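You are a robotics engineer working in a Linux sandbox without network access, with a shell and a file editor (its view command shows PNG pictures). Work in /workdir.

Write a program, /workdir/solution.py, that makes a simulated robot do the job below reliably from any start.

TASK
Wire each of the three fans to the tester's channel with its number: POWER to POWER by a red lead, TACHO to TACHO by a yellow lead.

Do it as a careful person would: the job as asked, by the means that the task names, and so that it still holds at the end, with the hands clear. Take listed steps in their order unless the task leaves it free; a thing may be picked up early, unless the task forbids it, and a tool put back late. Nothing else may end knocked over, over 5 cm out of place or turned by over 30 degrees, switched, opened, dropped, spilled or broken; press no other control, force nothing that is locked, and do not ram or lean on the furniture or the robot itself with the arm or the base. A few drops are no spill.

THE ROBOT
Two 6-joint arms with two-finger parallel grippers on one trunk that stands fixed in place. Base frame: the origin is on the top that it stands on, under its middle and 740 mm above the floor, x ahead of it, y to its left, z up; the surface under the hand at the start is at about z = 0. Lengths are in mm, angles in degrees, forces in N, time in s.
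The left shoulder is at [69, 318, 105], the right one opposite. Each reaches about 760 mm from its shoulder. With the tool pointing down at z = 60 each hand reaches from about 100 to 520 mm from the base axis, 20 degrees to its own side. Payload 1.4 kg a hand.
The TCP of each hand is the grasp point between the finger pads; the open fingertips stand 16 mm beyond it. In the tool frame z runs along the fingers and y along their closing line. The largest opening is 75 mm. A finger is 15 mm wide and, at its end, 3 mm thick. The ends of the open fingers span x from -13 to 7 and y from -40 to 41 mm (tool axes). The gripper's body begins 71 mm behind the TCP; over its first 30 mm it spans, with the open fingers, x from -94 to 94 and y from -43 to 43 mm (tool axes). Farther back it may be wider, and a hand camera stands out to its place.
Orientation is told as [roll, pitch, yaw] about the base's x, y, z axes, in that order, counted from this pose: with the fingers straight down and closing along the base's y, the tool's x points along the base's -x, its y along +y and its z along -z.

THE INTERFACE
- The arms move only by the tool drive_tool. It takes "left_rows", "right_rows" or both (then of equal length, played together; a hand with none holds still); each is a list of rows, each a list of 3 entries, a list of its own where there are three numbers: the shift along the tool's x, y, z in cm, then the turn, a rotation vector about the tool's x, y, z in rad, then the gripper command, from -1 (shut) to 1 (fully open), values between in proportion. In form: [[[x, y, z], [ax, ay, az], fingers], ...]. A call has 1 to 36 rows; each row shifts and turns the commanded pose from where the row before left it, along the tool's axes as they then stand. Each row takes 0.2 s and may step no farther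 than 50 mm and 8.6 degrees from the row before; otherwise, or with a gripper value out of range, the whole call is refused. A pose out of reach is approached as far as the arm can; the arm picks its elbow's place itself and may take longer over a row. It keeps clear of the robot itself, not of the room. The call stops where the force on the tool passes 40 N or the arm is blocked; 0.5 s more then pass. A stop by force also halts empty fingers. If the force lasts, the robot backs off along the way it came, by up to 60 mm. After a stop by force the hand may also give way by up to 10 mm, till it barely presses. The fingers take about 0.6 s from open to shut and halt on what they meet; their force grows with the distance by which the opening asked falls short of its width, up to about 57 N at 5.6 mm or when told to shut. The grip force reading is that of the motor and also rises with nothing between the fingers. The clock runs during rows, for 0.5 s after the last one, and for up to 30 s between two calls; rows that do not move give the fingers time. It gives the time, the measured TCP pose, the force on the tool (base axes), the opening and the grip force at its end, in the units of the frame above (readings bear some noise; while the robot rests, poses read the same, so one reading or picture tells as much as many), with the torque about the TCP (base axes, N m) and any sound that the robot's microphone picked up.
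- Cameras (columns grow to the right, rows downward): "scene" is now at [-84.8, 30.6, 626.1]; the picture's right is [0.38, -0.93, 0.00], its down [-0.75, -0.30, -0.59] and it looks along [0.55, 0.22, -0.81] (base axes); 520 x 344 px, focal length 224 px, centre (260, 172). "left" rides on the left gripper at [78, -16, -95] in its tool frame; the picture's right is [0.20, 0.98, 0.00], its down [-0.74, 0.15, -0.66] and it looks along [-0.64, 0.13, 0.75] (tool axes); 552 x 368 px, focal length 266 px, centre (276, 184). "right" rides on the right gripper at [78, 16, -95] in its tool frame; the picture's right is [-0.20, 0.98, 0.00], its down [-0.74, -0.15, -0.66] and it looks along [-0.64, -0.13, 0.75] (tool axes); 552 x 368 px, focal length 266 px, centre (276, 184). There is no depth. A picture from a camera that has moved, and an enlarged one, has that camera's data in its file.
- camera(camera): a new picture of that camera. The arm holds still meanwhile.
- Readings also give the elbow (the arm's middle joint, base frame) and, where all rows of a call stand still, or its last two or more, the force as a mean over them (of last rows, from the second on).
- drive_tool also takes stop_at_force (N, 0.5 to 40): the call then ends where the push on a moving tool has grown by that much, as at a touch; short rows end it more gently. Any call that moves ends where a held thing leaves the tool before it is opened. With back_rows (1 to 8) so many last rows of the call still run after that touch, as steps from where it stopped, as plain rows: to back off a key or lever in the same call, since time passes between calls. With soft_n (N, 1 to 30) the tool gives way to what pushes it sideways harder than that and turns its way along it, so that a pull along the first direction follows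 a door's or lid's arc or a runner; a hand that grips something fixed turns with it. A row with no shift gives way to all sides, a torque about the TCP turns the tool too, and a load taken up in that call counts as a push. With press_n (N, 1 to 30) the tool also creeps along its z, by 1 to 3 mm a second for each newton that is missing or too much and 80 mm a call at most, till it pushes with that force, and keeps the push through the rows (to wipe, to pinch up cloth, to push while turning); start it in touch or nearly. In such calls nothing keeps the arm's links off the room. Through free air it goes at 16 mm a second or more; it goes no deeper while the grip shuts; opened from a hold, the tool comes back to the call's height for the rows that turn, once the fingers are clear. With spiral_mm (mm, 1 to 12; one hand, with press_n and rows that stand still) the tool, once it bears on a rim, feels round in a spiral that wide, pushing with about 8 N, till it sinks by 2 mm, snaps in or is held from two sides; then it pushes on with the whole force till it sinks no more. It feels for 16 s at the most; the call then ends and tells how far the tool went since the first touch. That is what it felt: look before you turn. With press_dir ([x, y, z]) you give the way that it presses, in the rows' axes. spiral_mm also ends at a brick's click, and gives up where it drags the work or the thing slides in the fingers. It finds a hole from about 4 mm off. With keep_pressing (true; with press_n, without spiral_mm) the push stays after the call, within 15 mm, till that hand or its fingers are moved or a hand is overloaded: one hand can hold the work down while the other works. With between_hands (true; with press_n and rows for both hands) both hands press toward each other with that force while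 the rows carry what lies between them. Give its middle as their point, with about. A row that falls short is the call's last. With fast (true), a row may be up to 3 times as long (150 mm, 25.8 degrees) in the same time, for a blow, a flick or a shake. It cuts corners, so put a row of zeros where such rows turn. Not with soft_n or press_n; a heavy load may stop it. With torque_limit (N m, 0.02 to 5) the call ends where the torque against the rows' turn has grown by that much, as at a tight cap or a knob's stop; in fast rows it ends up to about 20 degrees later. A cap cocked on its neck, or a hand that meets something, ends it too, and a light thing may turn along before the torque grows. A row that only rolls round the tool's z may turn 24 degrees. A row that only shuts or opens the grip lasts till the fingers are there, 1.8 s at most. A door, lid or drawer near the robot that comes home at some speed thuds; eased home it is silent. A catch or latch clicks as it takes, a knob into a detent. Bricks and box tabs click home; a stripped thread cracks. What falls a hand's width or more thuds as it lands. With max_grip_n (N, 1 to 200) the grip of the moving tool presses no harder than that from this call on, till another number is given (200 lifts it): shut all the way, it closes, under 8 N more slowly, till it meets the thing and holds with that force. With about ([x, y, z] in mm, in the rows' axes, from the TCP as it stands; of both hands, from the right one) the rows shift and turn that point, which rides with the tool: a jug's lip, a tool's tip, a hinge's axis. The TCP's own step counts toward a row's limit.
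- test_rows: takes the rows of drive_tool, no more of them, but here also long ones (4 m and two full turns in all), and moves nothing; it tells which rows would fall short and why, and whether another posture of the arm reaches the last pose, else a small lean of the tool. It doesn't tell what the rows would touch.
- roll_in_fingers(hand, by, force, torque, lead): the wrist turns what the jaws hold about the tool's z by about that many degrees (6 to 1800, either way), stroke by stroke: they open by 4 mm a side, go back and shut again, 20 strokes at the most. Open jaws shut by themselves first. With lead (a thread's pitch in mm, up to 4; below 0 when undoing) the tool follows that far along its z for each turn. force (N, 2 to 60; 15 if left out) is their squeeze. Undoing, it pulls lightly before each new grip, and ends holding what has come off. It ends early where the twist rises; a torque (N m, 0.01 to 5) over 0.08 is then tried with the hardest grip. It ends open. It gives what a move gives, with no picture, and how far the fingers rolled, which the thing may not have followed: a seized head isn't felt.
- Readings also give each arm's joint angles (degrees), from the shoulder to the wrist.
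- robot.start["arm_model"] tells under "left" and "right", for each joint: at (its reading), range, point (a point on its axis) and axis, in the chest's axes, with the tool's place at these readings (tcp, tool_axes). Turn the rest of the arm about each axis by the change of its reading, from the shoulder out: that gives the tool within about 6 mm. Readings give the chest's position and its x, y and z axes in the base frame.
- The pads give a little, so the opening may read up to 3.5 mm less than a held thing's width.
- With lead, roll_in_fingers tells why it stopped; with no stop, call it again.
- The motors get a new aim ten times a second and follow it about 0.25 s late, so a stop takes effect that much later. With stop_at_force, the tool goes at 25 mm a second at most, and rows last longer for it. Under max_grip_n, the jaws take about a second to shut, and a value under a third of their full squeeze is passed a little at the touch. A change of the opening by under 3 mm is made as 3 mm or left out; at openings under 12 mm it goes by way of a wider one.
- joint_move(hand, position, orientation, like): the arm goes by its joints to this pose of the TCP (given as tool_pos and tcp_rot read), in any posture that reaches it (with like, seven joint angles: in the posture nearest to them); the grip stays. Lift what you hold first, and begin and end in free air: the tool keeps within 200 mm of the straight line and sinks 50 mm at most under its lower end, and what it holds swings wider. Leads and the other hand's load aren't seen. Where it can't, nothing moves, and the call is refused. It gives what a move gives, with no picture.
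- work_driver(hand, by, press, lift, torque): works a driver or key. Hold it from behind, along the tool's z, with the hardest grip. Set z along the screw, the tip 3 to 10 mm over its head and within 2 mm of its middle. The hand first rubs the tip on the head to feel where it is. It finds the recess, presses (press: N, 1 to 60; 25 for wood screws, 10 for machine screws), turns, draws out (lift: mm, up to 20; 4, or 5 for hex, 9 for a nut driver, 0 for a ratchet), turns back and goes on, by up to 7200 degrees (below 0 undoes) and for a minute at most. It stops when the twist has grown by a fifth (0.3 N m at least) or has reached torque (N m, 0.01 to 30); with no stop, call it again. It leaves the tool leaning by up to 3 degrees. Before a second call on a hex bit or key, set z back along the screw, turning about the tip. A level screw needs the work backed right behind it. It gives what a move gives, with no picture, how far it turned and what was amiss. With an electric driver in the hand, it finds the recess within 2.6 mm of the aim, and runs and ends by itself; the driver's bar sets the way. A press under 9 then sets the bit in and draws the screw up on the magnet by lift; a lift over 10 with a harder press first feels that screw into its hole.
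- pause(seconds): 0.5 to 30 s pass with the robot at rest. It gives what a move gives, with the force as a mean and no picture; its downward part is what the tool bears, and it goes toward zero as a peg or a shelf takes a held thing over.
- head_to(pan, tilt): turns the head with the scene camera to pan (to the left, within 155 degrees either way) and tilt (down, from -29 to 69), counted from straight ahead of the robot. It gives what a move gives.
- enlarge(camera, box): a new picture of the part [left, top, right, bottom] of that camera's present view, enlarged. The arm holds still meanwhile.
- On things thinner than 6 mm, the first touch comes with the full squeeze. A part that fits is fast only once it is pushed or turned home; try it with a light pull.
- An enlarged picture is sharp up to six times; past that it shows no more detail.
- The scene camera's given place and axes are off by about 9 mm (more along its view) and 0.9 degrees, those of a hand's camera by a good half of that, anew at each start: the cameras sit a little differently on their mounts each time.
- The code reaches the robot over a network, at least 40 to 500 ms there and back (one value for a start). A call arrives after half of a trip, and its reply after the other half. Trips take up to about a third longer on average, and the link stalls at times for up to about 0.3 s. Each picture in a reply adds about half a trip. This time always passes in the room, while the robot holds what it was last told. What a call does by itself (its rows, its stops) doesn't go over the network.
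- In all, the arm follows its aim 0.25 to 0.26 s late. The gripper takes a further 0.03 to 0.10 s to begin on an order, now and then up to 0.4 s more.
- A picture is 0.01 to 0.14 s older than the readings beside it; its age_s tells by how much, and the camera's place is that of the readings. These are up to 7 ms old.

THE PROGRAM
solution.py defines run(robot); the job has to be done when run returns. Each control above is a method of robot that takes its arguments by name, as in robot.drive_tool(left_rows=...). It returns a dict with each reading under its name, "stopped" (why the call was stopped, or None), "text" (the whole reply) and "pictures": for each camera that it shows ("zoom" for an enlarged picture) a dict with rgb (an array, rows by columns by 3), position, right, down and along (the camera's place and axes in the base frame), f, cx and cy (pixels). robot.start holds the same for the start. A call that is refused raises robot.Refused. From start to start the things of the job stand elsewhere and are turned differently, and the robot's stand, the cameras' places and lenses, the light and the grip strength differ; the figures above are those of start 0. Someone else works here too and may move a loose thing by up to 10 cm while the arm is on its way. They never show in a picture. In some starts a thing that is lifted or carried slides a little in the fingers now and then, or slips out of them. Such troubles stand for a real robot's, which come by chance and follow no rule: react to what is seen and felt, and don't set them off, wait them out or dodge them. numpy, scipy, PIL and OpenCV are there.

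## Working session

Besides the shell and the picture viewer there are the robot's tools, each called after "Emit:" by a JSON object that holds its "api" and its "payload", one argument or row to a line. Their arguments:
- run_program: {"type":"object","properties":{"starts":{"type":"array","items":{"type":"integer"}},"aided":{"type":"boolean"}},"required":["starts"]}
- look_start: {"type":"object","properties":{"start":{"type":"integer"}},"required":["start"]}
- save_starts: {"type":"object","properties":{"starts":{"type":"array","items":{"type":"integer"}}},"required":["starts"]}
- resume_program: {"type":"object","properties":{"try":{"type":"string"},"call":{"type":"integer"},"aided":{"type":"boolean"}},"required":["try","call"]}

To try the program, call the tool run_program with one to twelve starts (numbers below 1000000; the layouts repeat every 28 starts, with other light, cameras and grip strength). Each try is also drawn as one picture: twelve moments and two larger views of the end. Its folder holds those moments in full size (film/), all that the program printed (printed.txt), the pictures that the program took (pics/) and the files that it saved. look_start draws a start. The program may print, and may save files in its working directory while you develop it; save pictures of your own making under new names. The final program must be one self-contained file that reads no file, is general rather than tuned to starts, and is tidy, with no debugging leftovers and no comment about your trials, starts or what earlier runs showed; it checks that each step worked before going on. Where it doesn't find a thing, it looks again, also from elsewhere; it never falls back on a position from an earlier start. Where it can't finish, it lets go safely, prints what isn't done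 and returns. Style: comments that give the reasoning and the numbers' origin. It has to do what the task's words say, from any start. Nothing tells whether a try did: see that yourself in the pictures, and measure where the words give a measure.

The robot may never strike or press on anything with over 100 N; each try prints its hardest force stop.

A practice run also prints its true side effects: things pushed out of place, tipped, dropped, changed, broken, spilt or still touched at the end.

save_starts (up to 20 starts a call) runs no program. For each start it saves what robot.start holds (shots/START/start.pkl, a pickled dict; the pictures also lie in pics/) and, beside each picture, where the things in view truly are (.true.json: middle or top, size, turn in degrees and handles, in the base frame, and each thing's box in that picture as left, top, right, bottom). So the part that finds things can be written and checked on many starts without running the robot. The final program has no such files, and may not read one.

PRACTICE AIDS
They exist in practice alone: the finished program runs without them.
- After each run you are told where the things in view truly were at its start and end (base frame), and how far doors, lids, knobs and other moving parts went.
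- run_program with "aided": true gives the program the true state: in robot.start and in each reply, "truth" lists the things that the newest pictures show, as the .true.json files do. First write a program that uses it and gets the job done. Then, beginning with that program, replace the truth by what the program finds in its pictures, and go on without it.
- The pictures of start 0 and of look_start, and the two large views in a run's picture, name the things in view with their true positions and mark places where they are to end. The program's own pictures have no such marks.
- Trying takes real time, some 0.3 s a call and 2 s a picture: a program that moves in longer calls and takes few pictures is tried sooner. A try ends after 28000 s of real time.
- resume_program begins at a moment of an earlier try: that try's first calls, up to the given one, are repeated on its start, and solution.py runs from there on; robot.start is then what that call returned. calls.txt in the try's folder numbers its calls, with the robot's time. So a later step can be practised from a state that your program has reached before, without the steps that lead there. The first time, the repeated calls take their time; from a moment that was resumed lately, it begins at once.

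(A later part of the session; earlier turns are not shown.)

```bash
cd /workdir/dev; cat p3_look.py p5_job.py
```

```text
# ---------------------------------------------------------------------------------------------------------------------
# Looking round with the hand's camera
# ---------------------------------------------------------------------------------------------------------------------

# A view's worth by its angle from the vertical. A plug's place on the mat is best seen from above; its height in a jack
# from the side, but not so flat that others are in front.
FROM_ABOVE = ([37, 66], [1, 0])
FROM_THE_SIDE = ([25, 40, 55, 68], [0, 1, 1, 0])
HOME = 2.5  # the most that a seated plug seems to stand out; one caught at the detent or on a cord stands out 3.5 mm


class Plug:
    """A loose plug as it was seen. It is sure if the camera's own place was checked in the same picture."""

    def __init__(self, colour, pose, quality):
        self.colour, self.pose, self.quality = colour, pose, quality
        self.sure = True

    @property
    def p(self):
        return self.pose(MIDDLE)

    @property
    def axis(self):
        return self.pose.R[:, 2]


def places(low, high):
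    """Where a plug's middle may be, over that part of the bench."""
    points = plane_grid(low, high, 0, 35).reshape(-1, 3)
    points[:, 2] = [support(point) + BODY_WIDTH / 2 for point in points]
    return points[(points[:, 2] < 60) & (box_distance(points, BENCH_BOXES) > 0)]


def in_sight(arm, pose, points, slant):
    """How well the camera would see each point (0 to 1), past the fingers, the station and the arm's base."""
    camera = pose @ arm.mount
    uv = arm.lens.project(points, camera)
    tips = arm.lens.project(FINGERTIP + np.outer([-1, 1], Y) * (arm.opening / 2))
    below = uv[:, 1] - tips[:, 1].min()  # the fingers fill a wedge that widens from their tips down the picture
    fingers = (below > -12) & (np.abs(uv[:, 0] - tips[:, 0].mean()) < 110 + 0.9 * below)
    sight = camera.p - points
    distance = np.linalg.norm(sight, axis=1)
    along = points[:, None] + sight[:, None] * np.array([0.08, 0.15, 0.25, 0.35, 0.5])[:, None]
    hidden = (box_distance(along.reshape(-1, 3), STATION_BOXES) < 8).reshape(len(points), -1).any(1)
    hidden |= (np.linalg.norm(along[..., :2] - arm.base[:2], axis=2) < 55).any(1)
    ahead = -sight @ camera.R[:, 2] > 0
    seen_at = np.degrees(np.arccos(sight[:, 2] / distance))
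    quality = np.interp(seen_at, *slant) * np.clip(330 / distance, 0, 1)  # at 330 mm a plug is 11 pixels wide
    return quality * (arm.lens.inside(uv, 20) & ahead & ~fingers & ~hidden)


def viewpoint(arm, points, weights, slant, tried):
    """The tool's pose for the best look at the points, away from the places tried; and how well it sees each."""
    centre = np.average(points, 0, weights)
    directions = [(0, 0)] + list(itertools.product((18, 36, 50), range(0, 360, 30)))
    now, best = arm.joints, (0.0, None, None)
    # First with their centre in the free upper middle of the picture; if that shows little, also off to a side.
    for distances, pixels in (((260, 340), [(276, 105)]), ((200, 300, 400), [(130, 120), (276, 70), (420, 120)])):
        for distance, pixel, (off_vertical, bearing) in itertools.product(distances, pixels, directions):
            ray = unit(np.r_[(pixel - arm.lens.centre) / arm.lens.f, 1])
            aimed = turn(unit(np.cross(ray, Z)) * np.degrees(np.arccos(ray[2])))
            for roll in range(0, 360, 20):
                axes = turn(Z * bearing) @ turn(Y * (180 - off_vertical)) @ turn(Z * roll)
                camera = Pose(centre - distance * axes[:, 2], axes @ aimed)
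                pose = camera @ arm.mount.inverse()
                q = arm.joints_for(pose)
                if slack(q) < 6 or pose.p[2] < 130:  # the fingers stay above seated plugs and heaped cords
                    continue
                seen = in_sight(arm, pose, points, slant)
                novelty = min([1] + [0.1 + np.linalg.norm(camera.p - place) / 120 for place in tried])
                worth = np.average(seen, weights=weights) * novelty * (1 - np.abs(q - now).max() / 1500)
                if worth > best[0] and np.all(np.greater(arm.room(q), Room(solid=0, things=30, robot=15, cords=30))):
                    best = (worth, pose, seen)
        if best[0] > 0.2:
            break
    if best[1] is None:
        raise Trouble("no place to look from")
    return best[1:]


def go_and_look(arm, points, weights, tried, slant=FROM_ABOVE):
    """Look from a new place; from the next best, if the arm doesn't get there. Returns as orient and viewpoint do."""
    arm.opening = FULL_OPENING
    for _ in range(3):
        pose, seen = viewpoint(arm, points, weights, slant, tried)
        tried.append((pose @ arm.mount).p)
        with contextlib.suppress(Trouble):
            arm.travel(pose)
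            return (*arm.orient(), seen)
    raise Trouble("can't get to a place to look from")


def see_plugs(arm, view, known, wanted):
    """The loose plugs in a view. A doubtful one of a wanted colour gets an enlarged picture of its own."""
    blank_jacks(view, arm.rig.seated)
    hide_fingers(view, arm.here, arm.opening, 1.5)
    found = []
    for colour in PIN:
        for score, guess in spot_plugs(view, colour, BODY_WIDTH / 2):
            if box_distance(guess(MIDDLE)[None], BENCH_BOXES)[0] < 0:
                continue
            pose, quality = fit_flat(view, colour, guess)
            uv = view.project(guess(MIDDLE))
            seen_before = any(np.linalg.norm(view.project(other.p) - uv) < 12 * view.scale(other.p)
                              for other in known if other.colour == colour and other.quality > 0.85)
            # Over 1.15, there is more of a plug than a patch of colour, which the station has plenty of.
            likely = score > 1.15 or box_distance(guess(MIDDLE)[None], STATION_BOXES)[0] > 35
            if quality > 0.7 and score > 1.15:
                found.append(Plug(colour, pose, quality))
            elif colour in wanted and likely and not seen_before and np.linalg.norm(guess.p - view.pose.p) < 450:
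                close = arm.look(guess(MIDDLE), 110)
                blank_jacks(close, arm.rig.seated)
                hide_fingers(close, arm.here, arm.opening, 1.5)
                pose, quality = fit_any_way(close, colour, guess)
                pose, score = right_way_round(close, colour, pose)
                detail("doubt", round(score, 2), Plug(colour, pose, quality))
                if quality > 0.5 and score > 1.1:
                    found.append(Plug(colour, pose, quality))
    return found


def merged(known, seen):
    """Of two sightings of one plug the better counts.

    Two plugs can't be nearer than their width. But a sighting that isn't sure may be off by some 5 degrees at 400 mm.
    """
    plugs = known
    for plug in seen:
        vague = [other for other in known if not (plug.sure and other.sure) and plug.axis @ other.axis > 0.95]
        off = {other: np.linalg.norm(plug.p - other.p) for other in plugs if other.colour == plug.colour}
        same = sorted((other for other in off if off[other] < (36 if other in vague else 12)), key=off.get)[:1]
        plugs = [other for other in plugs if other not in same]
        plugs.append(max(same + [plug], key=lambda plug: (plug.sure, plug.quality)))
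    return plugs


def survey(arm, points, weights, wanted, enough):
    """Look for plugs from up to six places, each chosen for what the others haven't shown, till enough are found."""
    plugs, tried = [], []
    for count in range(1, 7):
        view, located, seen = go_and_look(arm, points, weights, tried)
        found = see_plugs(arm, view, plugs, wanted)
        for plug in found:
            plug.sure = located
        plugs = merged(plugs, found)
        if enough(plugs, count):
            break
        weights = weights * ((1 - seen) ** 2 + 0.01)
    note("survey", count, plugs)
    return plugs


def verify(arm, seated):
    """Measure how far these plugs stand out of their jacks, and put that on record. Returns those that weren't seen.

    A cord that touches a plug's outline can make it seem higher, so it takes two views to call one proud.
    """
    heights, tried = {jack: [] for jack in seated}, []
    for count in range(10):
        jacks = [jack for jack, found in heights.items() if len(found) < 2 and min(found, default=np.inf) > HOME]
        if not jacks:
            break
        points = np.array([JACKS[jack] + Z * BODY_LENGTH for jack in jacks])
        weights = np.ones(len(jacks))
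        weights[count % len(jacks)] += len(jacks) * (count > 1)  # after two views for all, favour each in turn
        try:
            _, located, seen = go_and_look(arm, points, weights, tried, FROM_THE_SIDE)
        except Trouble:
            break
        for jack, point, worth in zip(jacks, points, seen):
            if worth > 0.15 and located:
                height = standing_proud(arm.look(point - 10 * Z, 100), jack, arm.rig.seated[jack])
                heights[jack] += [] if height is None else [height]
    note("inspect", len(tried), " ".join(f"{j[0][0]}{j[1]}{j[2][0]}{np.round(h, 1)}" for j, h in heights.items()))
    for jack, found in heights.items():
        if found:
            arm.rig.proud.pop(jack, None)
        if found and min(found) == np.inf:
            del arm.rig.seated[jack]
        elif len(found) > 1 and min(found) > HOME:
            arm.rig.proud[jack] = min(found)
    return [jack for jack, found in heights.items() if not found]


# ---------------------------------------------------------------------------------------------------------------------
# The job
# ---------------------------------------------------------------------------------------------------------------------

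def unlike_a_lead(a, b):
    """0 for two plugs that lie as those of an untouched lead do: in a U, side by side and 48 mm apart."""
    gap = a.p - b.p
    return abs(np.linalg.norm(gap) - 48) / 5 + np.linalg.norm(a.axis - b.axis) * 6 + abs(gap @ a.axis) / 5


def pair_up(plugs, limit=8):
    pairs = []
    for a, b in sorted(itertools.combinations(plugs, 2), key=lambda pair: unlike_a_lead(*pair)):
        if a.colour == b.colour and unlike_a_lead(a, b) < limit and not any(a in pair or b in pair for pair in pairs):
            pairs.append((a, b))
    return pairs


def recognise(leads, plugs):
    """Which of the plugs belong to these leads? Returns the ends of each as they lie now, and the plugs left over.

    An end may have been shoved a little by a passing cord, or be out of sight; or someone has moved the whole lead.
    """
    def change(old, new):
        return 7 if new is None else np.linalg.norm(old.p - new.p) / 10 + 2 * np.linalg.norm(old.axis - new.axis)

    def cost(ends, now):
        shoved = sum(map(change, ends, now))
        moved = 3 + unlike_a_lead(*now) + shoved / 10 if len(now) == 2 and None not in now else np.inf
        return min(shoved, moved)

    found, rest = [], list(plugs)
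    for lead in leads:
        near = [plug for plug in rest if plug.colour == lead.colour and np.linalg.norm(plug.p - lead.ends[0].p) < 200]
        now = min(itertools.permutations(near + [None] * 2, len(lead.ends)), key=lambda now: cost(lead.ends, now))
        found.append([new or old for old, new in zip(lead.ends, now)])
        rest = [plug for plug in rest if plug not in now]
    return found, rest


class Missing(Trouble):
    """No part of a lead was found."""


class Lead:
    """One of the six connections. Only one lead is in work at a time, so that no two ends can be mixed up."""

    def __init__(self, channel, colour):
        self.channel, self.colour = channel, colour
        self.jacks = [(row, channel, colour) for row in ("fan", "tester")]
        self.side = np.sign(JACKS[self.jacks[0]][1])  # where its loose end is kept
        self.ends = []  # its plugs, while it waits untouched
        self.last_seen = []  # where to look first for a plug that has been handled
        self.drawn = []  # the directions in which it has been drawn out


class Job:
    def __init__(self, robot):
        self.rig = Rig(robot)
        self.leads = [Lead(channel, colour) for channel in (1, 2, 3) for colour in PIN]
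        self.waiting = []  # leads that have been found, in the order in which they are to be wired
        self.unseen = []  # jacks whose plugs have snapped in, but couldn't be inspected
        self.arm = None  # the one nearer to the station: it reaches all jacks, and does all but fetch a far lead
        self.active = None  # the one that isn't parked

    def begin(self):
        """Raise both hands, and find the station; the head looks round if it isn't in view."""
        rig = self.rig
        picture = rig.robot.start["pictures"]["scene"]
        for arm in rig.arms.values():
            arm.through([arm.joints - [0, 15, 0, 0, 0, 0]])
        for pan in (0, 35, -35, 70, -70, None):
            rig.station = find_station(View(picture, picture_pose(picture)))
            if rig.station:
                break
            if pan is None:
                raise Trouble("can't find the tester and the fans")
            rig.call("head_to", pan=pan, tilt=55)
            picture = rig.call("camera", camera="scene")["pictures"]["scene"]
        self.arm, self.active = sorted(rig.arms.values(), key=lambda arm: np.linalg.norm(arm.base))

    def use(self, arm):
        """Park the other arm. At its first use, an arm finds its camera's place, and its own by a look at the jacks."""
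        if self.active is not arm:
            self.active.fold()
            self.active = arm
        if not arm.sightings:
            arm.calibrate()
            discs, tried = np.array(list(JACKS.values())) + 10 * Z, []
            while not arm.sightings:
                if len(tried) >= 4:
                    raise Trouble("the hand's camera can't make out the jacks")
                go_and_look(arm, discs, np.ones(len(discs)), tried)

    # ----- How things stand

    def empty(self, lead):
        """Its jacks that have no plug fully home."""
        return [jack for jack in lead.jacks if jack not in self.rig.seated or jack in self.rig.proud]

    def anchor(self, lead):
        return next((JACKS[jack] for jack in lead.jacks if jack in self.rig.seated), None)

    @property
    def spares(self):
        return [plug for lead in self.waiting for plug in lead.ends]

    @property
    def out_of_time(self):
        return self.rig.reply["clock"] > 7000  # several times what the whole job takes

    # ----- Finding the leads

    def share_out(self, side):
        """Find the leads on one side of the station, and give each a channel of that side or the middle one."""
        untouched = sorted((lead for lead in self.leads if len(self.empty(lead)) == 2),
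                           key=lambda lead: side * lead.channel)
        if not untouched:
            return

        def own(plugs):
            return [plug for plug in plugs if plug.p[1] * side > 0]

        def enough(plugs, views):  # half of the six leads lie on each side
            return views >= 2 and len(pair_up(own(plugs))) >= min(len(untouched), 3)

        points = places((-150, 110), (400, 400)) * [1, side, 1]
        plugs = own(survey(self.arm, points, 1.0 * (points[:, 2] < 10), PIN, enough))
        stock = pair_up(plugs, 30)
        stock += [(plug,) for plug in plugs if plug.quality > 0.8 and not any(plug in pair for pair in stock)]
        for colour in PIN:
            found = sorted((ends for ends in stock if ends[0].colour == colour), key=lambda ends: -ends[0].p[0])
            for lead, ends in zip((lead for lead in untouched if lead.colour == colour), found):
                lead.ends, lead.side = list(ends), np.sign(2 - lead.channel) or side
                self.waiting.append(lead)
        self.waiting.sort(key=lambda lead: abs(JACKS[lead.jacks[0]][1]))

    def find_loose(self, lead):
        """The loose plugs of the lead in work: those of its colour that no waiting lead accounts for."""
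        anchor, side = self.anchor(lead), lead.side
        centre = np.array([100, side * 260]) if anchor is None else anchor[:2]
        # Where to look: within a cord's length, rather on its own side, rather on the mat, and first where it was.
        points = places((-220, -420), (420, 420))
        weights = 0.01 + ((np.linalg.norm(points[:, :2] - centre, axis=1) < 330)
                          * np.where(points[:, 1] * side > 60, 1, 0.1) * np.where(points[:, 2] < 20, 1, 0.3))
        for plug in lead.last_seen:
            weights += 20 * (np.linalg.norm(points - plug.p, axis=1) < 50)

        def loose(plugs):
            rest = [plug for plug in recognise(self.waiting, plugs)[1] if plug.colour == lead.colour]
            twins = [] if anchor is None else sum(pair_up(rest, 5), ())  # an untouched lead that isn't on the list
            return [plug for plug in rest
                    if plug not in twins and np.linalg.norm(plug.p[:2] - centre) < 370 and plug.p[1] * side > -170]

        least = 2 if any(other.colour == lead.colour for other in self.waiting) else 1  # a second view, against mix-ups
        plugs = survey(self.arm, points, weights, [lead.colour], lambda plugs, views: views >= least and loose(plugs))
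        found = loose(plugs)
        for other, ends in zip(self.waiting, recognise(self.waiting, plugs)[0]):
            other.ends = ends
        if not found:
            raise (Missing if anchor is None else Trouble)(f"can't find a loose end of the {lead.colour} lead")
        if anchor is None:
            return found
        return [min(found, key=lambda plug: np.linalg.norm(plug.p - [30, side * 260, 0]) / 500 - plug.quality)]

    # ----- Getting a plug into the hand

    def others(self, plug, ends):
        return self.spares + [end for end in ends if end is not plug]

    def easiest(self, ends):
        """The end with the cheapest grip, and that cost."""
        costs = [plan_grasp(self.arm, plug, self.others(plug, ends))[0] + plug.p[0] / 50 for plug in ends]
        return ends[int(np.argmin(costs))], min(costs)

    def tow(self, lead, ends):
        """Fetch the lead by its cord, with either arm. Returns whether that was possible."""
        plans = {arm: plan_tow(arm, ends) for arm in self.rig.arms.values()}
        arm = min(plans, key=lambda arm: plans[arm][0] + 15 * (arm is not self.arm))
        _, point, axes = plans[arm]
        note("tow", arm.side, [round(min(p[0], 999)) for p in plans.values()])
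        if point is None:
            return False
        self.use(arm)
        take_cord(arm, lead.colour, point, axes)
        lead.last_seen = []
        draw_out(arm, self.arm, lead, self.spares)
        put_down(arm, lead.side)
        self.use(self.arm)
        return True

    def take(self, lead, another_way):
        """Get one of the lead's plugs into the hand: a loose one, or else one out of its jack, to begin anew.

        another_way breaks a run of failures: a free lead is then moved first, and a plugged one is taken out.
        """
        arm, proud, ends, lead.ends = self.arm, self.rig.proud, lead.ends, []
        plugged = sorted((jack for jack in lead.jacks if jack in self.rig.seated), key=lambda jack: jack not in proud)
        if not plugged or not (another_way or plugged[0] in proud):
            lead.last_seen = ends = ends or self.find_loose(lead)
            plug, cost = self.easiest(ends)
            if not plugged and (cost > 85 or another_way) and self.tow(lead, ends):  # 85: cramped, and needs a regrip
                lead.last_seen = ends = self.find_loose(lead)
                plug, cost = self.easiest(ends)
            if not plugged or cost < np.inf:
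                pick(arm, plug, self.others(plug, ends))
                lead.last_seen = []
                if not plugged:
                    self.hang_free(lead)
                return
        unplug(arm, plugged[0])
        self.hang_free(lead)
        if another_way and len(plugged) == 2:
            self.lay_down(lead)
            unplug(arm, plugged[1])
            self.hang_free(lead)

    def hang_free(self, lead):
        """Lift the held end till the cord hangs clear of everything, which undoes its loops and snags."""
        arm, anchor, lead.last_seen = self.arm, self.anchor(lead), []
        if anchor is None:
            draw_out(arm, arm, lead, self.spares)
        else:
            note("hang free")
            arm.travel(aloft(arm, anchor, 330), 0.6)
        measure_hold(arm, lead.colour, 3)
        if anchor is None and pitch_of(arm.held) <= UPRIGHT:  # come down by the wall anyway, to lay the free end flat
            arm.travel(at(FINGERTIP, wall_site(arm, lead.side) + [25, 0, 85], 20), 0.6)

    def lay_down(self, lead):
        lead.last_seen = [lay_down(self.active, lead.colour, lead.side, self.anchor(lead), self.spares)]

    def let_go(self, lead):
        """After a setback: set down what the hand holds, as gently as can still be done, and open it."""
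        arm = self.active
        with contextlib.suppress(*SETBACKS):
            if arm.holds(1):
                arm.grip(0, force=30)
            arm.travel(arm.here.shifted(30 * Z), 0.5)
            if arm.held and arm.holds(9):
                self.lay_down(lead)
        with contextlib.suppress(*SETBACKS):
            if arm.holds(1):
                put_down(arm, lead.side)
        arm.held = None
        arm.grip(PICK_OPENING)

    # ----- Wiring

    def seat(self, lead):
        """Put the held plug into the lead's next jack, or lay it down for a better grip. Returns whether it is home."""
        arm, jack = self.arm, self.empty(lead)[0]
        for attempt, sidestep in enumerate((0, 0, -20, 20)):
            for _ in range(2):
                if UPRIGHT < pitch_of(arm.held) < 110:
                    stand_up(arm, lead.colour, lead.side)
            yaw = plan_insertion(arm, jack)
            if yaw is None:
                self.lay_down(lead)
                return False
            if insert(arm, jack, yaw, sidestep * lead.side):
                return jack not in self.empty(lead)
            if not measure_hold(arm, lead.colour, 15) or attempt == 1:  # its own cord may be in the way
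                self.hang_free(lead)
        raise Trouble(f"the plug doesn't go into {name_of(jack)}")

    def wire(self, lead):
        """Plug both ends in; after seven failures in a row the lead is left for the next round."""
        failures = 0
        for _ in range(14):
            if not self.empty(lead) or failures >= 7 or self.out_of_time:
                break
            try:
                self.use(self.arm)
                self.take(lead, another_way=failures % 3 == 2)
                failures = 0 if self.seat(lead) else failures + 1
            except SETBACKS as trouble:
                note("TROUBLE", trouble)
                note("EXC", "" if isinstance(trouble, Trouble) else __import__("traceback").format_exc())
                print(f"{lead.colour} lead {lead.channel}: {trouble}")
                snapshot(self.active, [60, lead.side * 130, 30], 650)
                failures += 4 if isinstance(trouble, Missing) else 1
                self.let_go(lead)
            if self.rig.pops:
                self.inspect()

    def inspect(self):
        self.unseen = list(self.rig.seated)
        self.use(self.arm)
        self.rig.pops = 0
        self.unseen = verify(self.arm, self.unseen)

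    def mend(self):
        """Finish the leads that are half done or have a plug standing proud, before another loose end lies about."""
        for lead in self.leads:
            if self.anchor(lead) is not None:
                self.wire(lead)

    def work_on(self, side):
        self.use(self.arm)
        self.waiting = []
        self.share_out(side)
        self.mend()
        while self.waiting:
            self.wire(self.waiting.pop(0))
            self.mend()

    def do(self):
        """Both sides, an inspection, and the hand drawn clear; again while something is amiss."""
        self.begin()
        for _ in range(4):
            smooth = True
            for step in (lambda: self.work_on(1), lambda: self.work_on(-1), self.inspect, lambda: self.active.fold()):
                try:
                    step()
                except SETBACKS as trouble:
                    smooth = False
                    note("TROUBLE outside", trouble)
                    note("EXC", "" if isinstance(trouble, Trouble) else __import__("traceback").format_exc())
                    print(trouble)
            if self.out_of_time or (smooth and not self.rig.pops and not any(map(self.empty, self.leads))):
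                break

    def report(self):
        empty = [jack for lead in self.leads for jack in self.empty(lead)]
        print("Not done: " + ", ".join(map(name_of, empty)) if empty else "All twelve plugs have snapped home.")
        if self.unseen:
            print("Couldn't be inspected: " + ", ".join(map(name_of, self.unseen)))


def run(robot):
    job = Job(robot)
    try:
        job.do()
    except SETBACKS as trouble:
        print(trouble)
    job.report()
```

```bash
cd /workdir/dev; cat p1_vision.py; cat spy.py e21.py final.py
```

```text
# ---------------------------------------------------------------------------------------------------------------------
# Pictures
# ---------------------------------------------------------------------------------------------------------------------

class View:
    """A picture with its camera's pose, and its colours sorted."""

    def __init__(self, picture, pose):
        self.rgb = picture["rgb"].astype(np.float32)
        self.f = picture["f"]
        self.centre = np.array([picture["cx"], picture["cy"]]) - 0.5  # counted from the middle of the first pixel
        self.size = np.array(self.rgb.shape[1::-1])
        self.pose = pose
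        r, g, b = cv2.split(cv2.GaussianBlur(self.rgb, (0, 0), 0.7))
        # Each tint is zero for any grey, and about zero or less for the other two colours. Its threshold grows with the
        # brightness, so that light and shade don't matter; the constant part is a floor above the cameras' grain.
        self.tint = {"red": r - 1.4 * g + 0.4 * b,
                     "yellow": 0.25 * r + 0.75 * g - b - 0.6 * np.maximum(g - r, 0),
                     "green": g - 0.7 * r - 0.3 * b}
        self.mask = {"red": (self.tint["red"] > 0.22 * r + 5) & (g - b < 0.35 * (r - g)),
                     "yellow": (self.tint["yellow"] > 0.3 * g + 6) & (r > 0.92 * g) & (r < 1.6 * g),
                     "green": self.tint["green"] > 0.12 * g + 2}
        self.light = (r + g + b) / 3
        # The green mat is the yardstick for the exposure: a relief or a finger is under half as bright.
        self.mat_light = np.median(self.light[self.mask["green"]]) if self.mask["green"].mean() > 0.02 else 80.0
        self.mask["dark"] = np.clip(2.2 - 2.6 * self.light / self.mat_light, 0, 1) * ~self.mask["green"]
        self.hidden = np.zeros(self.light.shape, bool)  # where an edge may be that of something in front

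    def project(self, points, pose=None):
        pose = pose or self.pose
        q = (np.asarray(points, float) - pose.p) @ pose.R
        return self.centre + self.f * q[..., :2] / np.maximum(q[..., 2:], 1.0)

    def rays(self, uv, pose=None):
        uv = np.asarray(uv, float)
        d = np.concatenate([(uv - self.centre) / self.f, np.ones(uv.shape[:-1] + (1,))], -1)
        return d @ (pose or self.pose).R.T

    def on_plane(self, uv, z, pose=None):
        pose = pose or self.pose
        d = self.rays(uv, pose)
        return pose.p + d * ((z - pose.p[2]) / np.minimum(d[..., 2:], -1e-3))

    def inside(self, uv, margin=0):
        return np.all((uv >= margin) & (uv <= self.size - 1 - margin), -1)

    def scale(self, point):
        """Pixels to a millimetre at that point."""
        return self.f / max((np.asarray(point) - self.pose.p) @ self.pose.R[:, 2], 1.0)


def picture_pose(picture):
    axes = np.array([picture["right"], picture["down"], picture["along"]], float).T
    return Pose(picture["position"], Rotation.from_matrix(axes).as_matrix())


def sample(image, uv):
    uv = np.asarray(uv, np.float32)
    grid = uv.reshape(-1, uv.shape[-2], 2) if uv.ndim > 1 else uv.reshape(1, 1, 2)
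    out = cv2.remap(image.astype(np.float32), grid, None, cv2.INTER_LINEAR)
    return out.reshape(uv.shape[:-1] + image.shape[2:])


def silhouette(view, points, margin):
    """The mask of the points' convex hull, grown by so many pixels."""
    mask = np.zeros(view.light.shape, np.uint8)
    cv2.fillConvexPoly(mask, cv2.convexHull(view.project(points).round().astype(np.int32)), 1)
    return cv2.distanceTransform(1 - mask, cv2.DIST_L2, 3) <= margin


def falling_edges(image, inner, outer):
    """Where the image drops most steeply on each line from inner to outer, and whether that is a real edge.

    The centre of the drop's upper half gives the place to a fraction of a pixel, however sharp the camera is.
    """
    steps = np.linspace(0, 1, 41)
    profile = sample(image, inner[:, None] + (outer - inner)[:, None] * steps[:, None])
    drop = np.maximum(profile[:, :-2] - profile[:, 2:], 0)
    peak = np.argmax(drop, 1)
    rows, index = np.arange(len(peak)), np.arange(drop.shape[1])
    weight = np.maximum(drop - 0.5 * drop[rows, peak][:, None], 0)
    gaps = np.cumsum(weight == 0, 1)
    weight = weight * (gaps == gaps[rows, peak][:, None])
    at = ((weight * index).sum(1) / (weight.sum(1) + 1e-9) + 1) / 40
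    return inner + (outer - inner) * at[:, None], (drop[rows, peak] > 0) & (at > 0.08) & (at < 0.92)


def improve(misfit, d, sigma, noise, tolerance):
    """One Gauss-Newton step for the parameters d, expected within sigma of zero. Misfits past tolerance count less."""
    r = misfit(d)
    jacobian = np.array([misfit(d + 0.01 * e) - r for e in np.eye(len(d))]).T / 0.01
    weighted = jacobian.T / (noise ** 2 * (1 + (r / tolerance) ** 2))
    return d - np.linalg.solve(weighted @ jacobian + np.diag(sigma ** -2.0), weighted @ r + d / sigma ** 2)


# ---------------------------------------------------------------------------------------------------------------------
# Finding the station, and a camera's place, by the jacks' discs
# ---------------------------------------------------------------------------------------------------------------------

SPOKES = np.array([turn(Z * a)[:, 0] for a in np.arange(0, 360, 7.5)])
SEATED_PLUG = np.vstack([SPOKES * 9 + Z * z for z in (0, BODY_LENGTH + 2)])  # its body's room, however it is turned
ENOUGH_DISCS = 4.5  # a pattern that is off by one channel still matches four of them
ENOUGH_RIM = 60  # a disc gives 48 rim points at most, and it takes two discs to tell the camera's turn


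def plane_grid(low, high, z, step):
    xs, ys = np.arange(low[0], high[0], step), np.arange(low[1], high[1], step)
    return np.stack(np.broadcast_arrays(xs[:, None], ys[None], z), -1)


def disc_scores(view, grid, step):
    """For each colour, how much each grid point looks like a disc (0 to 1): colour within, no colour or mat around."""
    uv = view.project(grid)
    n = int(20 / step)
    radius = np.hypot(*np.mgrid[-n:n + 1, -n:n + 1]) * step
    disc, ring = radius < DISC_RADIUS - 1, (radius > DISC_RADIUS + 2) & (radius < DISC_RADIUS + 7)

    def mean(colour, shape):
        return cv2.filter2D(sample(view.mask[colour], uv), -1, (shape / shape.sum()).astype(np.float32))

    mat = mean("green", ring)
    return {colour: np.maximum(mean(colour, disc) - mean(colour, ring) - mat, 0) for colour in PIN}


def find_station(view):
    """Slide and turn the pattern of the twelve discs over all that the arms reach. Returns its pose, or None."""
    step, low = 3.0, np.array([-150.0, -750.0])
    scores = disc_scores(view, plane_grid(low, (800, 750), PANEL_Z, step), step)
    best = (ENOUGH_DISCS, None)
    for yaw in np.arange(-90, 90.1, 1.5):
        axes = turn(Z * yaw)
        total = sum(np.roll(scores[colour], -np.round((axes @ jack)[:2] / step).astype(int), (0, 1))
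                    for (_, _, colour), jack in JACKS.items())
        if total.max() > best[0]:
            origin = low + step * np.array(np.unravel_index(total.argmax(), total.shape))
            best = (total.max(), Pose(np.r_[origin, 0], axes))
    return best[1]


def disc_middles(view, search):
    """Pairs of a jack and the pixel where its disc is, if that is within search mm of where it is expected."""
    step, n = 2.0, int(search / 2)
    grid = plane_grid((-80, -240), (220, 240), PANEL_Z, step)
    scores = disc_scores(view, grid, step)
    pairs = []
    for (_, _, colour), jack in JACKS.items():
        i, j = np.round((jack - grid[0, 0])[:2] / step).astype(int)
        window = np.s_[i - n:i + n + 1, j - n:j + n + 1]
        score = scores[colour][window]
        if score.max() > 0.55:
            pairs.append((jack, view.project(grid[window][score > 0.95 * score.max()].mean(0))))
    return pairs


def disc_edges(view, reach, seated):
    """Points on the discs' rims, sought within reach mm of where they are expected, and the centre of each."""
    edges, centres = [np.zeros((0, 2))], [np.zeros((0, 3))]
    for jack, place in JACKS.items():
        colour, pixel = jack[2], 1 / view.scale(place)
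        if not view.inside(view.project(place), -DISC_RADIUS / pixel) or pixel > 4 or pixel < 0.02:
            continue
        span = min(reach + 3 * pixel, 8.0)
        inner, outer = (view.project(place + SPOKES * (DISC_RADIUS + d)) for d in (-span, span))
        uv, found = falling_edges(view.tint[colour], inner, outer)
        # A true rim has the colour inside and the white panel outside; a plug, cord or finger in front doesn't.
        skip = unit(outer - inner) * (2.5 + 0.3 / pixel)
        within, beyond = (sample(view.tint[colour], uv + s) for s in (-skip, skip))
        bright_in, bright_out = (sample(view.light, uv + s) for s in (-skip, skip))
        found &= view.inside(uv + skip) & view.inside(uv - skip) & (within > 0.15 * bright_in + 5)
        found &= (np.abs(beyond) < 0.35 * within) & (bright_out > 0.95 * bright_in)
        if jack in seated:  # in a flat view, though, the sides of the disc's own plug look like its rim
            found &= sample(silhouette(view, place + SEATED_PLUG, 1.5), uv) < 0.5
        if found.sum() >= 10:
            edges.append(uv[found])
            centres.append(np.tile(place, (found.sum(), 1)))
    return np.vstack(edges), np.vstack(centres)


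def locate_camera(view, search, seated):
    """Correct view.pose by the discs: roughly by their middles, then by their rims. Returns how many rim points fit."""
    guess, sigma = view.pose, np.array([8.0] * 3 + [2.0] * 3)  # about what the arm's readings are off by
    beginnings = [np.zeros(6)]
    pairs = disc_middles(view, search)
    if pairs:
        jacks, middles = (np.array(a) for a in zip(*pairs))
        d = np.zeros(6)
        for tolerance in (30, 10, 5, 3, 3):
            d = improve(lambda d: (view.on_plane(middles, PANEL_Z, guess.nudged(d)) - jacks)[:, :2].ravel(),
                        d, sigma, 2.0, tolerance)
        beginnings.append(d)
    best = (0, guess)
    for d in beginnings:
        for reach in (6.0, 4.0, 2.0, 1.0):
            view.pose = guess.nudged(d)
            uv, centres = disc_edges(view, reach, seated)
            if len(uv) == 0:
                break

            def radius(d, aside=0.0):
                return np.linalg.norm(view.on_plane(uv + aside, PANEL_Z, guess.nudged(d)) - centres, axis=1)

            pixel = 5 * np.hypot(*(radius(d, step) - radius(d, -step) for step in np.eye(2) / 10))  # across the rim

            def misfit(d):
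                # The white around a disc bleeds in by about 0.4 pixels; that is also a rim point's scatter.
                return (radius(d) - DISC_RADIUS + 0.4 * pixel) / (0.05 + 0.4 * pixel)

            for tolerance in (8, 4, 2, 1.5):
                d = improve(misfit, d, sigma, 3.0, tolerance * reach)
        else:
            best = max(best, (int((np.abs(misfit(d)) < 2.5).sum()), guess.nudged(d)), key=lambda c: c[0])
    view.pose = best[1]
    return best[0]


def finger_shapes(opening):
    """The corners of the two fingers, in the tool frame."""
    corners = np.array([[4, 0, 15.5], [4, 3.5, 15.5], [7, 0, 0], [7, 0, -40], [7, 13.5, -40], [-11, 3.5, 9],
                        [-40, 13.5, -40]])
    return [(corners + Y * opening / 2) * [1, side, 1] for side in (-1, 1)]


def mount_error(view, opening):
    """The shift of the camera on its mount that puts both fingertips where they are seen; None if they aren't clear.

    view.pose is in the tool frame.
    """
    px = view.scale(FINGERTIP)
    colour = cv2.GaussianBlur(view.rgb, (0, 0), 0.3 * px)
    grey = np.ptp(colour, axis=2) < 0.25 * colour.max(2) + 5
    dark = view.light < 0.5 * view.mat_light + 45
    kernel = cv2.getStructuringElement(cv2.MORPH_ELLIPSE, (int(1.6 * px) | 1,) * 2)  # half a fingertip's thickness
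    _, labels = cv2.connectedComponents(cv2.morphologyEx((grey & dark).astype(np.uint8), cv2.MORPH_OPEN, kernel))
    tips = FINGERTIP + np.outer([-1, 1], Y) * (opening / 2 + 1.5)
    seen = []
    for tip, finger in zip(tips, finger_shapes(opening)):
        # The finger is the dark patch that covers most of its place; its tip is that patch's farthest millimetre.
        label = np.bincount(labels[silhouette(view, finger, 0)], minlength=2)[1:].argmax() + 1
        points = np.argwhere(labels == label)[:, ::-1]
        points = points[np.linalg.norm(points - view.project(tip), axis=1) < 30 * px]
        if len(points) == 0:
            return None
        ahead = points @ unit(view.project(tip) - view.project(tip - [11, 0, 55]))  # along the finger
        seen.append(points[ahead > ahead.max() - 1.0 * px].mean(0))

    def misfit(d):
        return (view.project(tips - d) - seen).ravel() / px

    d = np.zeros(3)
    for _ in range(4):
        d = improve(misfit, d, np.full(3, 10.0), 0.3, 100)
    return d if np.abs(misfit(d)).max() < 1.6 else None  # what a camera turned by two degrees would leave


# ---------------------------------------------------------------------------------------------------------------------
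# Finding plugs: spotted by a pattern of colours, then measured by fitting the body's shape to their outline.
# A fit's quality is the share of the outline that lies on the model: near 1 in a clear view, under half if it is wrong.
# ---------------------------------------------------------------------------------------------------------------------

def plug_shapes():
    """Points whose convex hulls are the body and the relief."""
    ball = unit(np.array([p for p in np.mgrid[-4:5, -4:5, -4:5].reshape(3, -1).T if np.abs(p).max() == 4]) + 1e-6)
    half = np.array([BODY_WIDTH, BODY_WIDTH, BODY_LENGTH]) / 2
    body = np.vstack([sign * (half - BODY_ROUNDING + BODY_ROUNDING * ball[(ball >= 0).all(1)])
                      for sign in np.mgrid[-1:2:2, -1:2:2, -1:2:2].reshape(3, -1).T]) - Z * half[2]
    relief = np.vstack([SPOKES * radius - Z * (BODY_LENGTH + depth)
                        for radius, depth in zip(RELIEF_RADII, (0, RELIEF_LENGTH))])
    return body, relief


def patch(along, across):
    """Points in a plug's middle plane."""
    return np.array([[0, b, a] for a in along for b in across], float)


BODY_SHAPE, RELIEF_SHAPE = plug_shapes()
# Mask (None: the plug's own colour), weight and place. A clearly seen plug scores up to 1.6, a mere patch of colour 1.
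PLUG_PATTERN = ((None, 1.0, patch((-25, -20, -14, -8, -3), (-4, 0, 4))),  # the body
                (None, -0.4, patch((-33.5, -35), (-1, 1))),  # no colour on the relief,
                ("dark", 0.4, patch((-32, -34, -36), (-2, 0, 2))),  # which is black
                (None, 0.2, patch((-41, -43, -45), (0,))),  # the cord
                (None, -0.4, patch((7, 10, 13), (-3, 0, 3))),  # no colour on the pin,
                (None, -0.6, patch((-22, -14, -6), (-15, 15))))  # nor beside the body


def lying(middle, direction, slope=0.0, roll=0.0):
    """The pose of a plug whose pin points in that direction, sloping down by so much."""
    axes = turn(Z * direction) @ turn(Y * slope) @ np.array([Z, -Y, X]).T @ turn(Z * roll)
    return Pose(middle - axes @ MIDDLE, axes)


def pitch_of(hold):
    """The angle of a held plug in the fingers: 0 if the pin points along them, 90 if to the camera's side."""
    return np.degrees(np.arctan2(hold.R[0, 2], hold.R[2, 2]))


def support(point):
    """Height of the surface under a point."""
    under = np.all((STATION_BOXES[:, 0, :2] < point[:2]) & (point[:2] < STATION_BOXES[:, 1, :2]), 1)
    return STATION_BOXES[under, 1, 2].max(initial=0.0)


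def blank_jacks(view, seated):
    """Take the discs and the seated plugs out of the colour masks."""
    for jack, place in JACKS.items():
        if view.inside(view.project(place), -20 * view.scale(place)) and view.scale(place) < 50:
            for shape in [SPOKES * DISC_RADIUS] + [SEATED_PLUG] * (jack in seated):
                view.mask[jack[2]] &= ~silhouette(view, place + shape, 2 * view.scale(place))


def hide_fingers(view, tool, opening, margin):
    for finger in finger_shapes(opening):
        view.hidden |= silhouette(view, tool(finger), margin * view.scale(tool(FINGERTIP)))


def hide_other_colour(view, colour, px):
    """A cord of the other colour may cross in front of the plug."""
    other = view.mask["red" if colour == "yellow" else "yellow"].astype(np.uint8)
    kernel = np.ones((int(1.5 * px) | 1,) * 2, np.uint8)
    view.hidden |= cv2.dilate(cv2.erode(other, kernel), kernel, iterations=2) > 0


def likeness(view, colour, plug, shifts=np.zeros((1, 3))):
    return sum(weight * sample(view.mask[name or colour], view.project(shifts[:, None] + plug(points))).mean(1)
               for name, weight, points in PLUG_PATTERN)


def spot_plugs(view, colour, height):
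    """Scores and rough poses of what looks like plugs, taken to be at that height."""
    depth = cv2.distanceTransform(view.mask[colour].astype(np.uint8), cv2.DIST_L2, 3)
    uv = np.argwhere(depth > 1.2)[:, ::-1]
    uv = uv[unit(view.rays(uv))[:, 2] < -0.3]
    centres = view.on_plane(uv, height)
    # Only where the colour is thicker than a cord, and thinner than a bin.
    thickness = depth[uv[:, 1], uv[:, 0]] * ((centres - view.pose.p) @ view.pose.R[:, 2]) / view.f
    centres = centres[(thickness > 4) & (thickness < 16)]
    centres = centres[np.unique(np.round(centres / 1.5), axis=0, return_index=True)[1]][:20000]
    if len(centres) == 0:
        return []
    # A plug lies flat, or on its pin with the rear held up by the cord.
    attitudes = [(direction, slope) for slope in (0, 40) for direction in range(0, 360, 10)]
    scores = np.zeros((len(centres), len(attitudes)))
    for k, (direction, slope) in enumerate(attitudes):
        scores[:, k] = likeness(view, colour, lying(0 * Z, direction, slope), centres) - slope / 200
    found = []
    while scores.max() > 0.85:
        i, k = np.unravel_index(scores.argmax(), scores.shape)
        plug = lying(centres[i], *attitudes[k])
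        found.append((float(scores[i, k]), plug))
        taken = silhouette(view, plug(BODY_SHAPE), 3.5 * view.scale(centres[i]))
        scores[sample(taken, view.project(centres)) > 0.5] = 0
    return found


def outline(view, colour, region):
    """Up to 160 exact points on the region's edge, where the colour really ends and nothing hides it."""
    contour = max(cv2.findContours(region.astype(np.uint8), cv2.RETR_EXTERNAL, cv2.CHAIN_APPROX_NONE)[0], key=len)
    points = contour[:, 0].astype(float)
    n = int(np.clip(len(points) / 80, 2, 5))
    tangent = np.roll(points, -n, 0) - np.roll(points, n, 0) + 1e-6
    across = unit(tangent[:, ::-1] * [-1, 1]) * (n + 1)
    uv, found = falling_edges(view.tint[colour], points - across, points + across)
    inner, outer = (sample(view.tint[colour], uv + sign * across) for sign in (-1, 1))
    uv = uv[found & view.inside(uv, 2) & (outer < 0.6 * inner) & (sample(view.hidden, uv) < 0.5)]
    return uv[::len(uv) // 160 + 1]


def nearest_on_silhouette(view, plug, shape, uv):
    """For each pixel: how far outside the shape it is, the shape's nearest point and the outline's normal there."""
    corners = view.project(plug(shape))
    first = cv2.convexHull(corners.astype(np.float32), returnPoints=False)[:, 0]
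    second = np.roll(first, -1)
    edges = corners[second] - corners[first] + 1e-9
    normals = unit(edges[:, ::-1] * [1, -1])
    distances = uv @ normals.T - (corners[first] * normals).sum(1)
    k = distances.argmax(1)
    share = np.clip(((uv - corners[first[k]]) * edges[k]).sum(1) / (edges[k] ** 2).sum(1), 0, 1)[:, None]
    return distances.max(1), shape[first[k]] * (1 - share) + shape[second[k]] * share, normals[k]


def fit_plug(view, uv, guess, sigma, d):
    """Improve the offset d from the guess till the model's outline lies on these pixels. Returns d and the quality."""
    scale = view.scale(guess.p)
    noise = 0.3 + 0.03 * scale  # pixels: the edge's own scatter, and the model's error
    for tolerance in np.geomspace(5, 0.1, 14) * scale:
        plug = guess.nudged(d)
        body, relief = (nearest_on_silhouette(view, plug, shape, uv) for shape in (BODY_SHAPE, RELIEF_SHAPE))
        # Seen from behind, the relief cuts a notch out of the colour; its depth is the best clue to the plug's pitch.
        notch = (plug.inverse()(view.pose.p)[2] < -BODY_LENGTH) & (-relief[0] > body[0])
        points, normals = (np.where(notch[:, None], relief[k], body[k]) for k in (1, 2))

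        def misfit(d):
            return ((uv - view.project(guess.nudged(d)(points))) * normals).sum(1)

        d = improve(misfit, d, np.asarray(sigma, float), 3 * noise, max(tolerance, 1.5 * noise))
    return d, float(np.mean(np.abs(misfit(d)) < 2.5 * noise))


def refine_plug(view, colour, guess, sigma):
    """The pose and quality of the plug near a guess that may be off by sigma (three shifts, three turns)."""
    px = view.scale(guess.p)

    def disc(mm):
        return cv2.getStructuringElement(cv2.MORPH_ELLIPSE, (int(mm * px) | 1,) * 2)

    # Wipe out the cords, which are under 6 mm thick, and give the body its corners back.
    solid = cv2.morphologyEx(view.mask[colour].astype(np.uint8), cv2.MORPH_OPEN, disc(6))
    solid = cv2.dilate(solid, disc(4)) & view.mask[colour]
    d, quality = np.zeros(6), 0.0
    for margin in (7, 2):
        region = solid & silhouette(view, guess.nudged(d)(BODY_SHAPE), margin * px)
        if region.sum() < 0.3 * BODY_LENGTH * BODY_WIDTH * px ** 2:
            return guess, 0.0
        uv = outline(view, colour, region)
        if guess.inverse()(view.pose.p)[2] > 0 and len(uv):  # seen from the front, the pin covers part of the body
            pin = np.vstack([SPOKES * 3.5, SPOKES * 3.5 + Z * PIN[colour]])
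            uv = uv[sample(silhouette(view, guess.nudged(d)(pin), 0), uv) < 0.5]
        if len(uv) < 20:
            return guess, 0.0
        d, quality = fit_plug(view, uv, guess, sigma, d)
    return guess.nudged(d), quality


def fit_flat(view, colour, guess):
    """Fit a plug that lies flat on the first surface that the line of sight meets."""
    uv = view.project(guess(MIDDLE))
    for level in (PANEL_Z, PLATE_Z, 0.0):
        middle = view.on_plane(uv, level + BODY_WIDTH / 2)
        if support(middle) >= level:
            break
    return refine_plug(view, colour, lying(middle, heading(guess.R[:, 2])), [8, 8, 3, 2, 2, 15])


def fit_any_way(view, colour, guess):
    """Also allow for a plug that its cord tips or rolls. A freer fit always looks better, so it has a handicap."""
    flat = fit_flat(view, colour, guess)
    if flat[1] > 0.85:
        return flat
    fits = [refine_plug(view, colour, lying(guess(MIDDLE), heading(guess.R[:, 2]), slope, roll), [15] * 3 + [20] * 3)
            for slope in (-20, 10, 45) for roll in (0, 30, 60)]
    fits = [(pose, quality - 0.08) for pose, quality in fits if pose(MIDDLE)[2] > support(pose(MIDDLE))]
    return max([flat] + fits, key=lambda fit: fit[1])


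def right_way_round(view, colour, plug):
    """The body looks the same from both ends; relief and cord tell them apart. Returns the pose and its likeness."""
    options = []
    for axis in (plug.R[:, 2], -plug.R[:, 2]):
        across = unit(np.cross(axis, view.pose.p - plug.p))
        facing = Pose(plug(MIDDLE) + axis * BODY_LENGTH / 2, np.array([np.cross(across, axis), across, axis]).T)
        options.append(float(likeness(view, colour, facing)[0]))
    return (plug if options[0] >= options[1] else plug @ Pose(2 * MIDDLE, turn(X * 180))), max(options)


def held_plug(view, colour, guess, pitch_sigma):
    """Fit the plug in the fingers; view.pose is in the tool frame.

    The pads centre and square the plug, so it can only slide and pitch between them. A fit off their middle is wrong.
    """
    centred = Pose(guess.p * [1, 0, 1], turn(Y * pitch_of(guess)))
    hold, quality = refine_plug(view, colour, centred, [6, 0.25, 6, 0.5, pitch_sigma, 0.5])
    return hold, quality * (abs(hold.p[1]) < 0.9)


def standing_proud(view, jack, yaw):
    """How far the plug stands out of the jack: inf if the jack is empty, None if the view doesn't tell."""
    place, colour, px = JACKS[jack], jack[2], view.scale(JACKS[jack])

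    def covered(points):
        return sample(view.mask[colour], view.project(place + points)).mean()

    if covered(np.vstack([SPOKES * 3 + Z * z for z in (20, 26)])) < 0.25 and covered(SPOKES * 9) > 0.6:
        return np.inf  # the disc is in plain view, with no body above it
    view.hidden |= silhouette(view, place + SPOKES * DISC_RADIUS, px)
    hide_other_colour(view, colour, px)
    fits = [refine_plug(view, colour, Pose(place + z * Z, tool_axes(yaw)), [0.5, 0.5, 5, 1, 1, 10]) for z in (0, 6)]
    plug, quality = max(fits, key=lambda fit: fit[1])
    detail("proud", jack, round(plug.p[2] - PANEL_Z, 1), round(quality, 2))
    return plug.p[2] - PANEL_Z if quality > 0.7 else None


import pickle as _pickle, time as _time
LIMIT=3400
class Spy:
    "development only: logs calls and pictures"
    def __init__(s,robot):
        s._r=robot; s.start=robot.start; s.Refused=robot.Refused; s.log=[]; s.n=0; s.last=robot.start; s.lines=[]; s.rig=None
    def __getattr__(s,name):
        f=getattr(s._r,name)
        def call(**kw):
            if s.rig and s.last['clock']>LIMIT: raise KeyboardInterrupt
            o=f(**kw); s.n+=1
            for k,p in (o.get('pictures') or {}).items():
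                jpg=cv2.imencode('.jpg',p['rgb'][...,::-1],[cv2.IMWRITE_JPEG_QUALITY,98,cv2.IMWRITE_JPEG_SAMPLING_FACTOR,cv2.IMWRITE_JPEG_SAMPLING_FACTOR_444])[1]; p={a:b for a,b in p.items() if a!='rgb'}; p.update(jpg=jpg,cam=kw.get('camera',k),truth=o.get('truth'),n=s.n,r={k:v for k,v in s.last.items() if k not in('pictures','text','arm_model','truth')})
                s.log.append(p)
            if 'left_tool_pos' in o:
                s.last=o
                h='right' if 'right_rows' in kw or kw.get('hand')=='right' else 'left'
                extra=[l for l in o['text'].split('\n') if l.split(':')[0] not in o and l.strip() and not l.startswith('stop')]+[f'{k}={o[k]}' for k in o if k not in s.start and k!='truth' and 'allow' not in k and not k.startswith('stop') and 'mean' not in k]
                where=''
                if s.rig and s.rig.station: 
                    a=s.rig.arms[h]; s.rig.reply=o; H=a.here; where=f'{H.p.round(0)} yaw {heading(-H.R[:,0]):.0f} tilt {np.degrees(np.arcsin(-H.R[2,0])):.0f}'
                odd='press_n' not in kw and (extra or o['stopped'])
                (note if odd else detail)(f'{name[:5]} {h[0]} t{o["clock"]} {where} F{o[h+"_wrist_force"]} w{o[h+"_width"]}',{k:v for k,v in kw.items() if 'rows' not in k and k!='press_dir'} or '',(o['stopped'] or '')[:110],extra or '')
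            return o
        return call
    def save(s):
        _pickle.dump(s.log,open('log.pkl','wb')); open('detail.txt','w').write('\n'.join(s.lines))
def detail(*a):
    SPY.lines.append(' '.join(map(str,[f'[{SPY.n}]',*[round(float(x),1) if isinstance(x,(float,np.floating)) and abs(x)>2 else x for x in a]])))
def note(*a,end=None,start=None):
    if end is not None: SPY.pending=a; return
    if start is not None: a=SPY.pending+a
    detail(*a); SPY.lines[-1]='*'+SPY.lines[-1]
def _keep(arm,view): SPY.log[-1].update(pose=(view.pose.p,view.pose.R),station=(arm.station().p,arm.station().R),mount=(arm.mount.p,arm.mount.R),seated=dict(arm.rig.seated),held=arm.held and (arm.held.p,arm.held.R),errors=arm.errors)
_look,_orient=Arm.look,Arm.orient
def _l(arm,*a): v=_look(arm,*a); _keep(arm,v); return v
def _o(arm,*a): v=_orient(arm,*a); _keep(arm,v[0]); detail('orient',v[1]); return v
Arm.look,Arm.orient=_l,_o
def snapshot(arm,point=None,span=250):
    "scene zoom"
    p=SPY.start['pictures']['scene']; lens=View(p,picture_pose(p))
    arm.rig.picture('scene',lens,arm.station()(arm.here.p if point is None else point),span)
_insert=insert
def insert(arm,jack,*a):
    ok=_insert(arm,jack,*a)
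    if not ok or jack[0]=='tester': snapshot(arm,[60,JACKS[jack][1]*.7,30],650)
    return ok
_init=Rig.__init__
def _i(rig,robot): _init(rig,robot); SPY.rig=rig
Rig.__init__=_i
def _repr(self):
    roll = (np.degrees(np.arctan2(self.pose.R[2, 1], self.pose.R[2, 0])) + 45) % 90 - 45
    odd = f"/s{-np.degrees(np.arcsin(self.axis[2])):.0f}r{roll:.0f}" if abs(self.axis[2]) > .1 or abs(roll) > 6 else ""
    return f"{self.colour[0]}({','.join(str(int(v)) for v in self.p.round())})@{heading(self.axis):.0f}{odd}q{self.quality * 100:.0f}"
Plug.__repr__=_repr
def run(robot):
    global SPY
    import traceback
    SPY=Spy(robot); np.set_printoptions(suppress=True); t=_time.process_time(); job=None
    try:
        job=Job(SPY); job.do(); snapshot(job.arm,[60,0,30],650); job.report()
    except Trouble as e: note('GAVE UP',e); print('GAVE UP',e)
    except KeyboardInterrupt: print('TIME')
    except Exception as e: note('CRASH',traceback.format_exc()); print('CRASH',repr(e))
    finally:
        SPY.save(); print('seated',job and len(job.rig.seated),'troubles',sum('TROUBLE' in l for l in SPY.lines),'cpu',round(_time.process_time()-t))
"builds the final file: the parts without the logging lines"
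import glob,re,sys
src=''.join(open(f).read() for f in sorted(glob.glob('/workdir/dev/p[0-9]_*.py')))
out=''.join(l for l in src.splitlines(True) if not re.match(r'\s*(note|detail|snapshot)\(',l))
compile(out,'solution','exec')
for i,l in enumerate(out.splitlines(),1):
    if len(l)>120: print('long',i)
open(sys.argv[1],'w').write(out)
```

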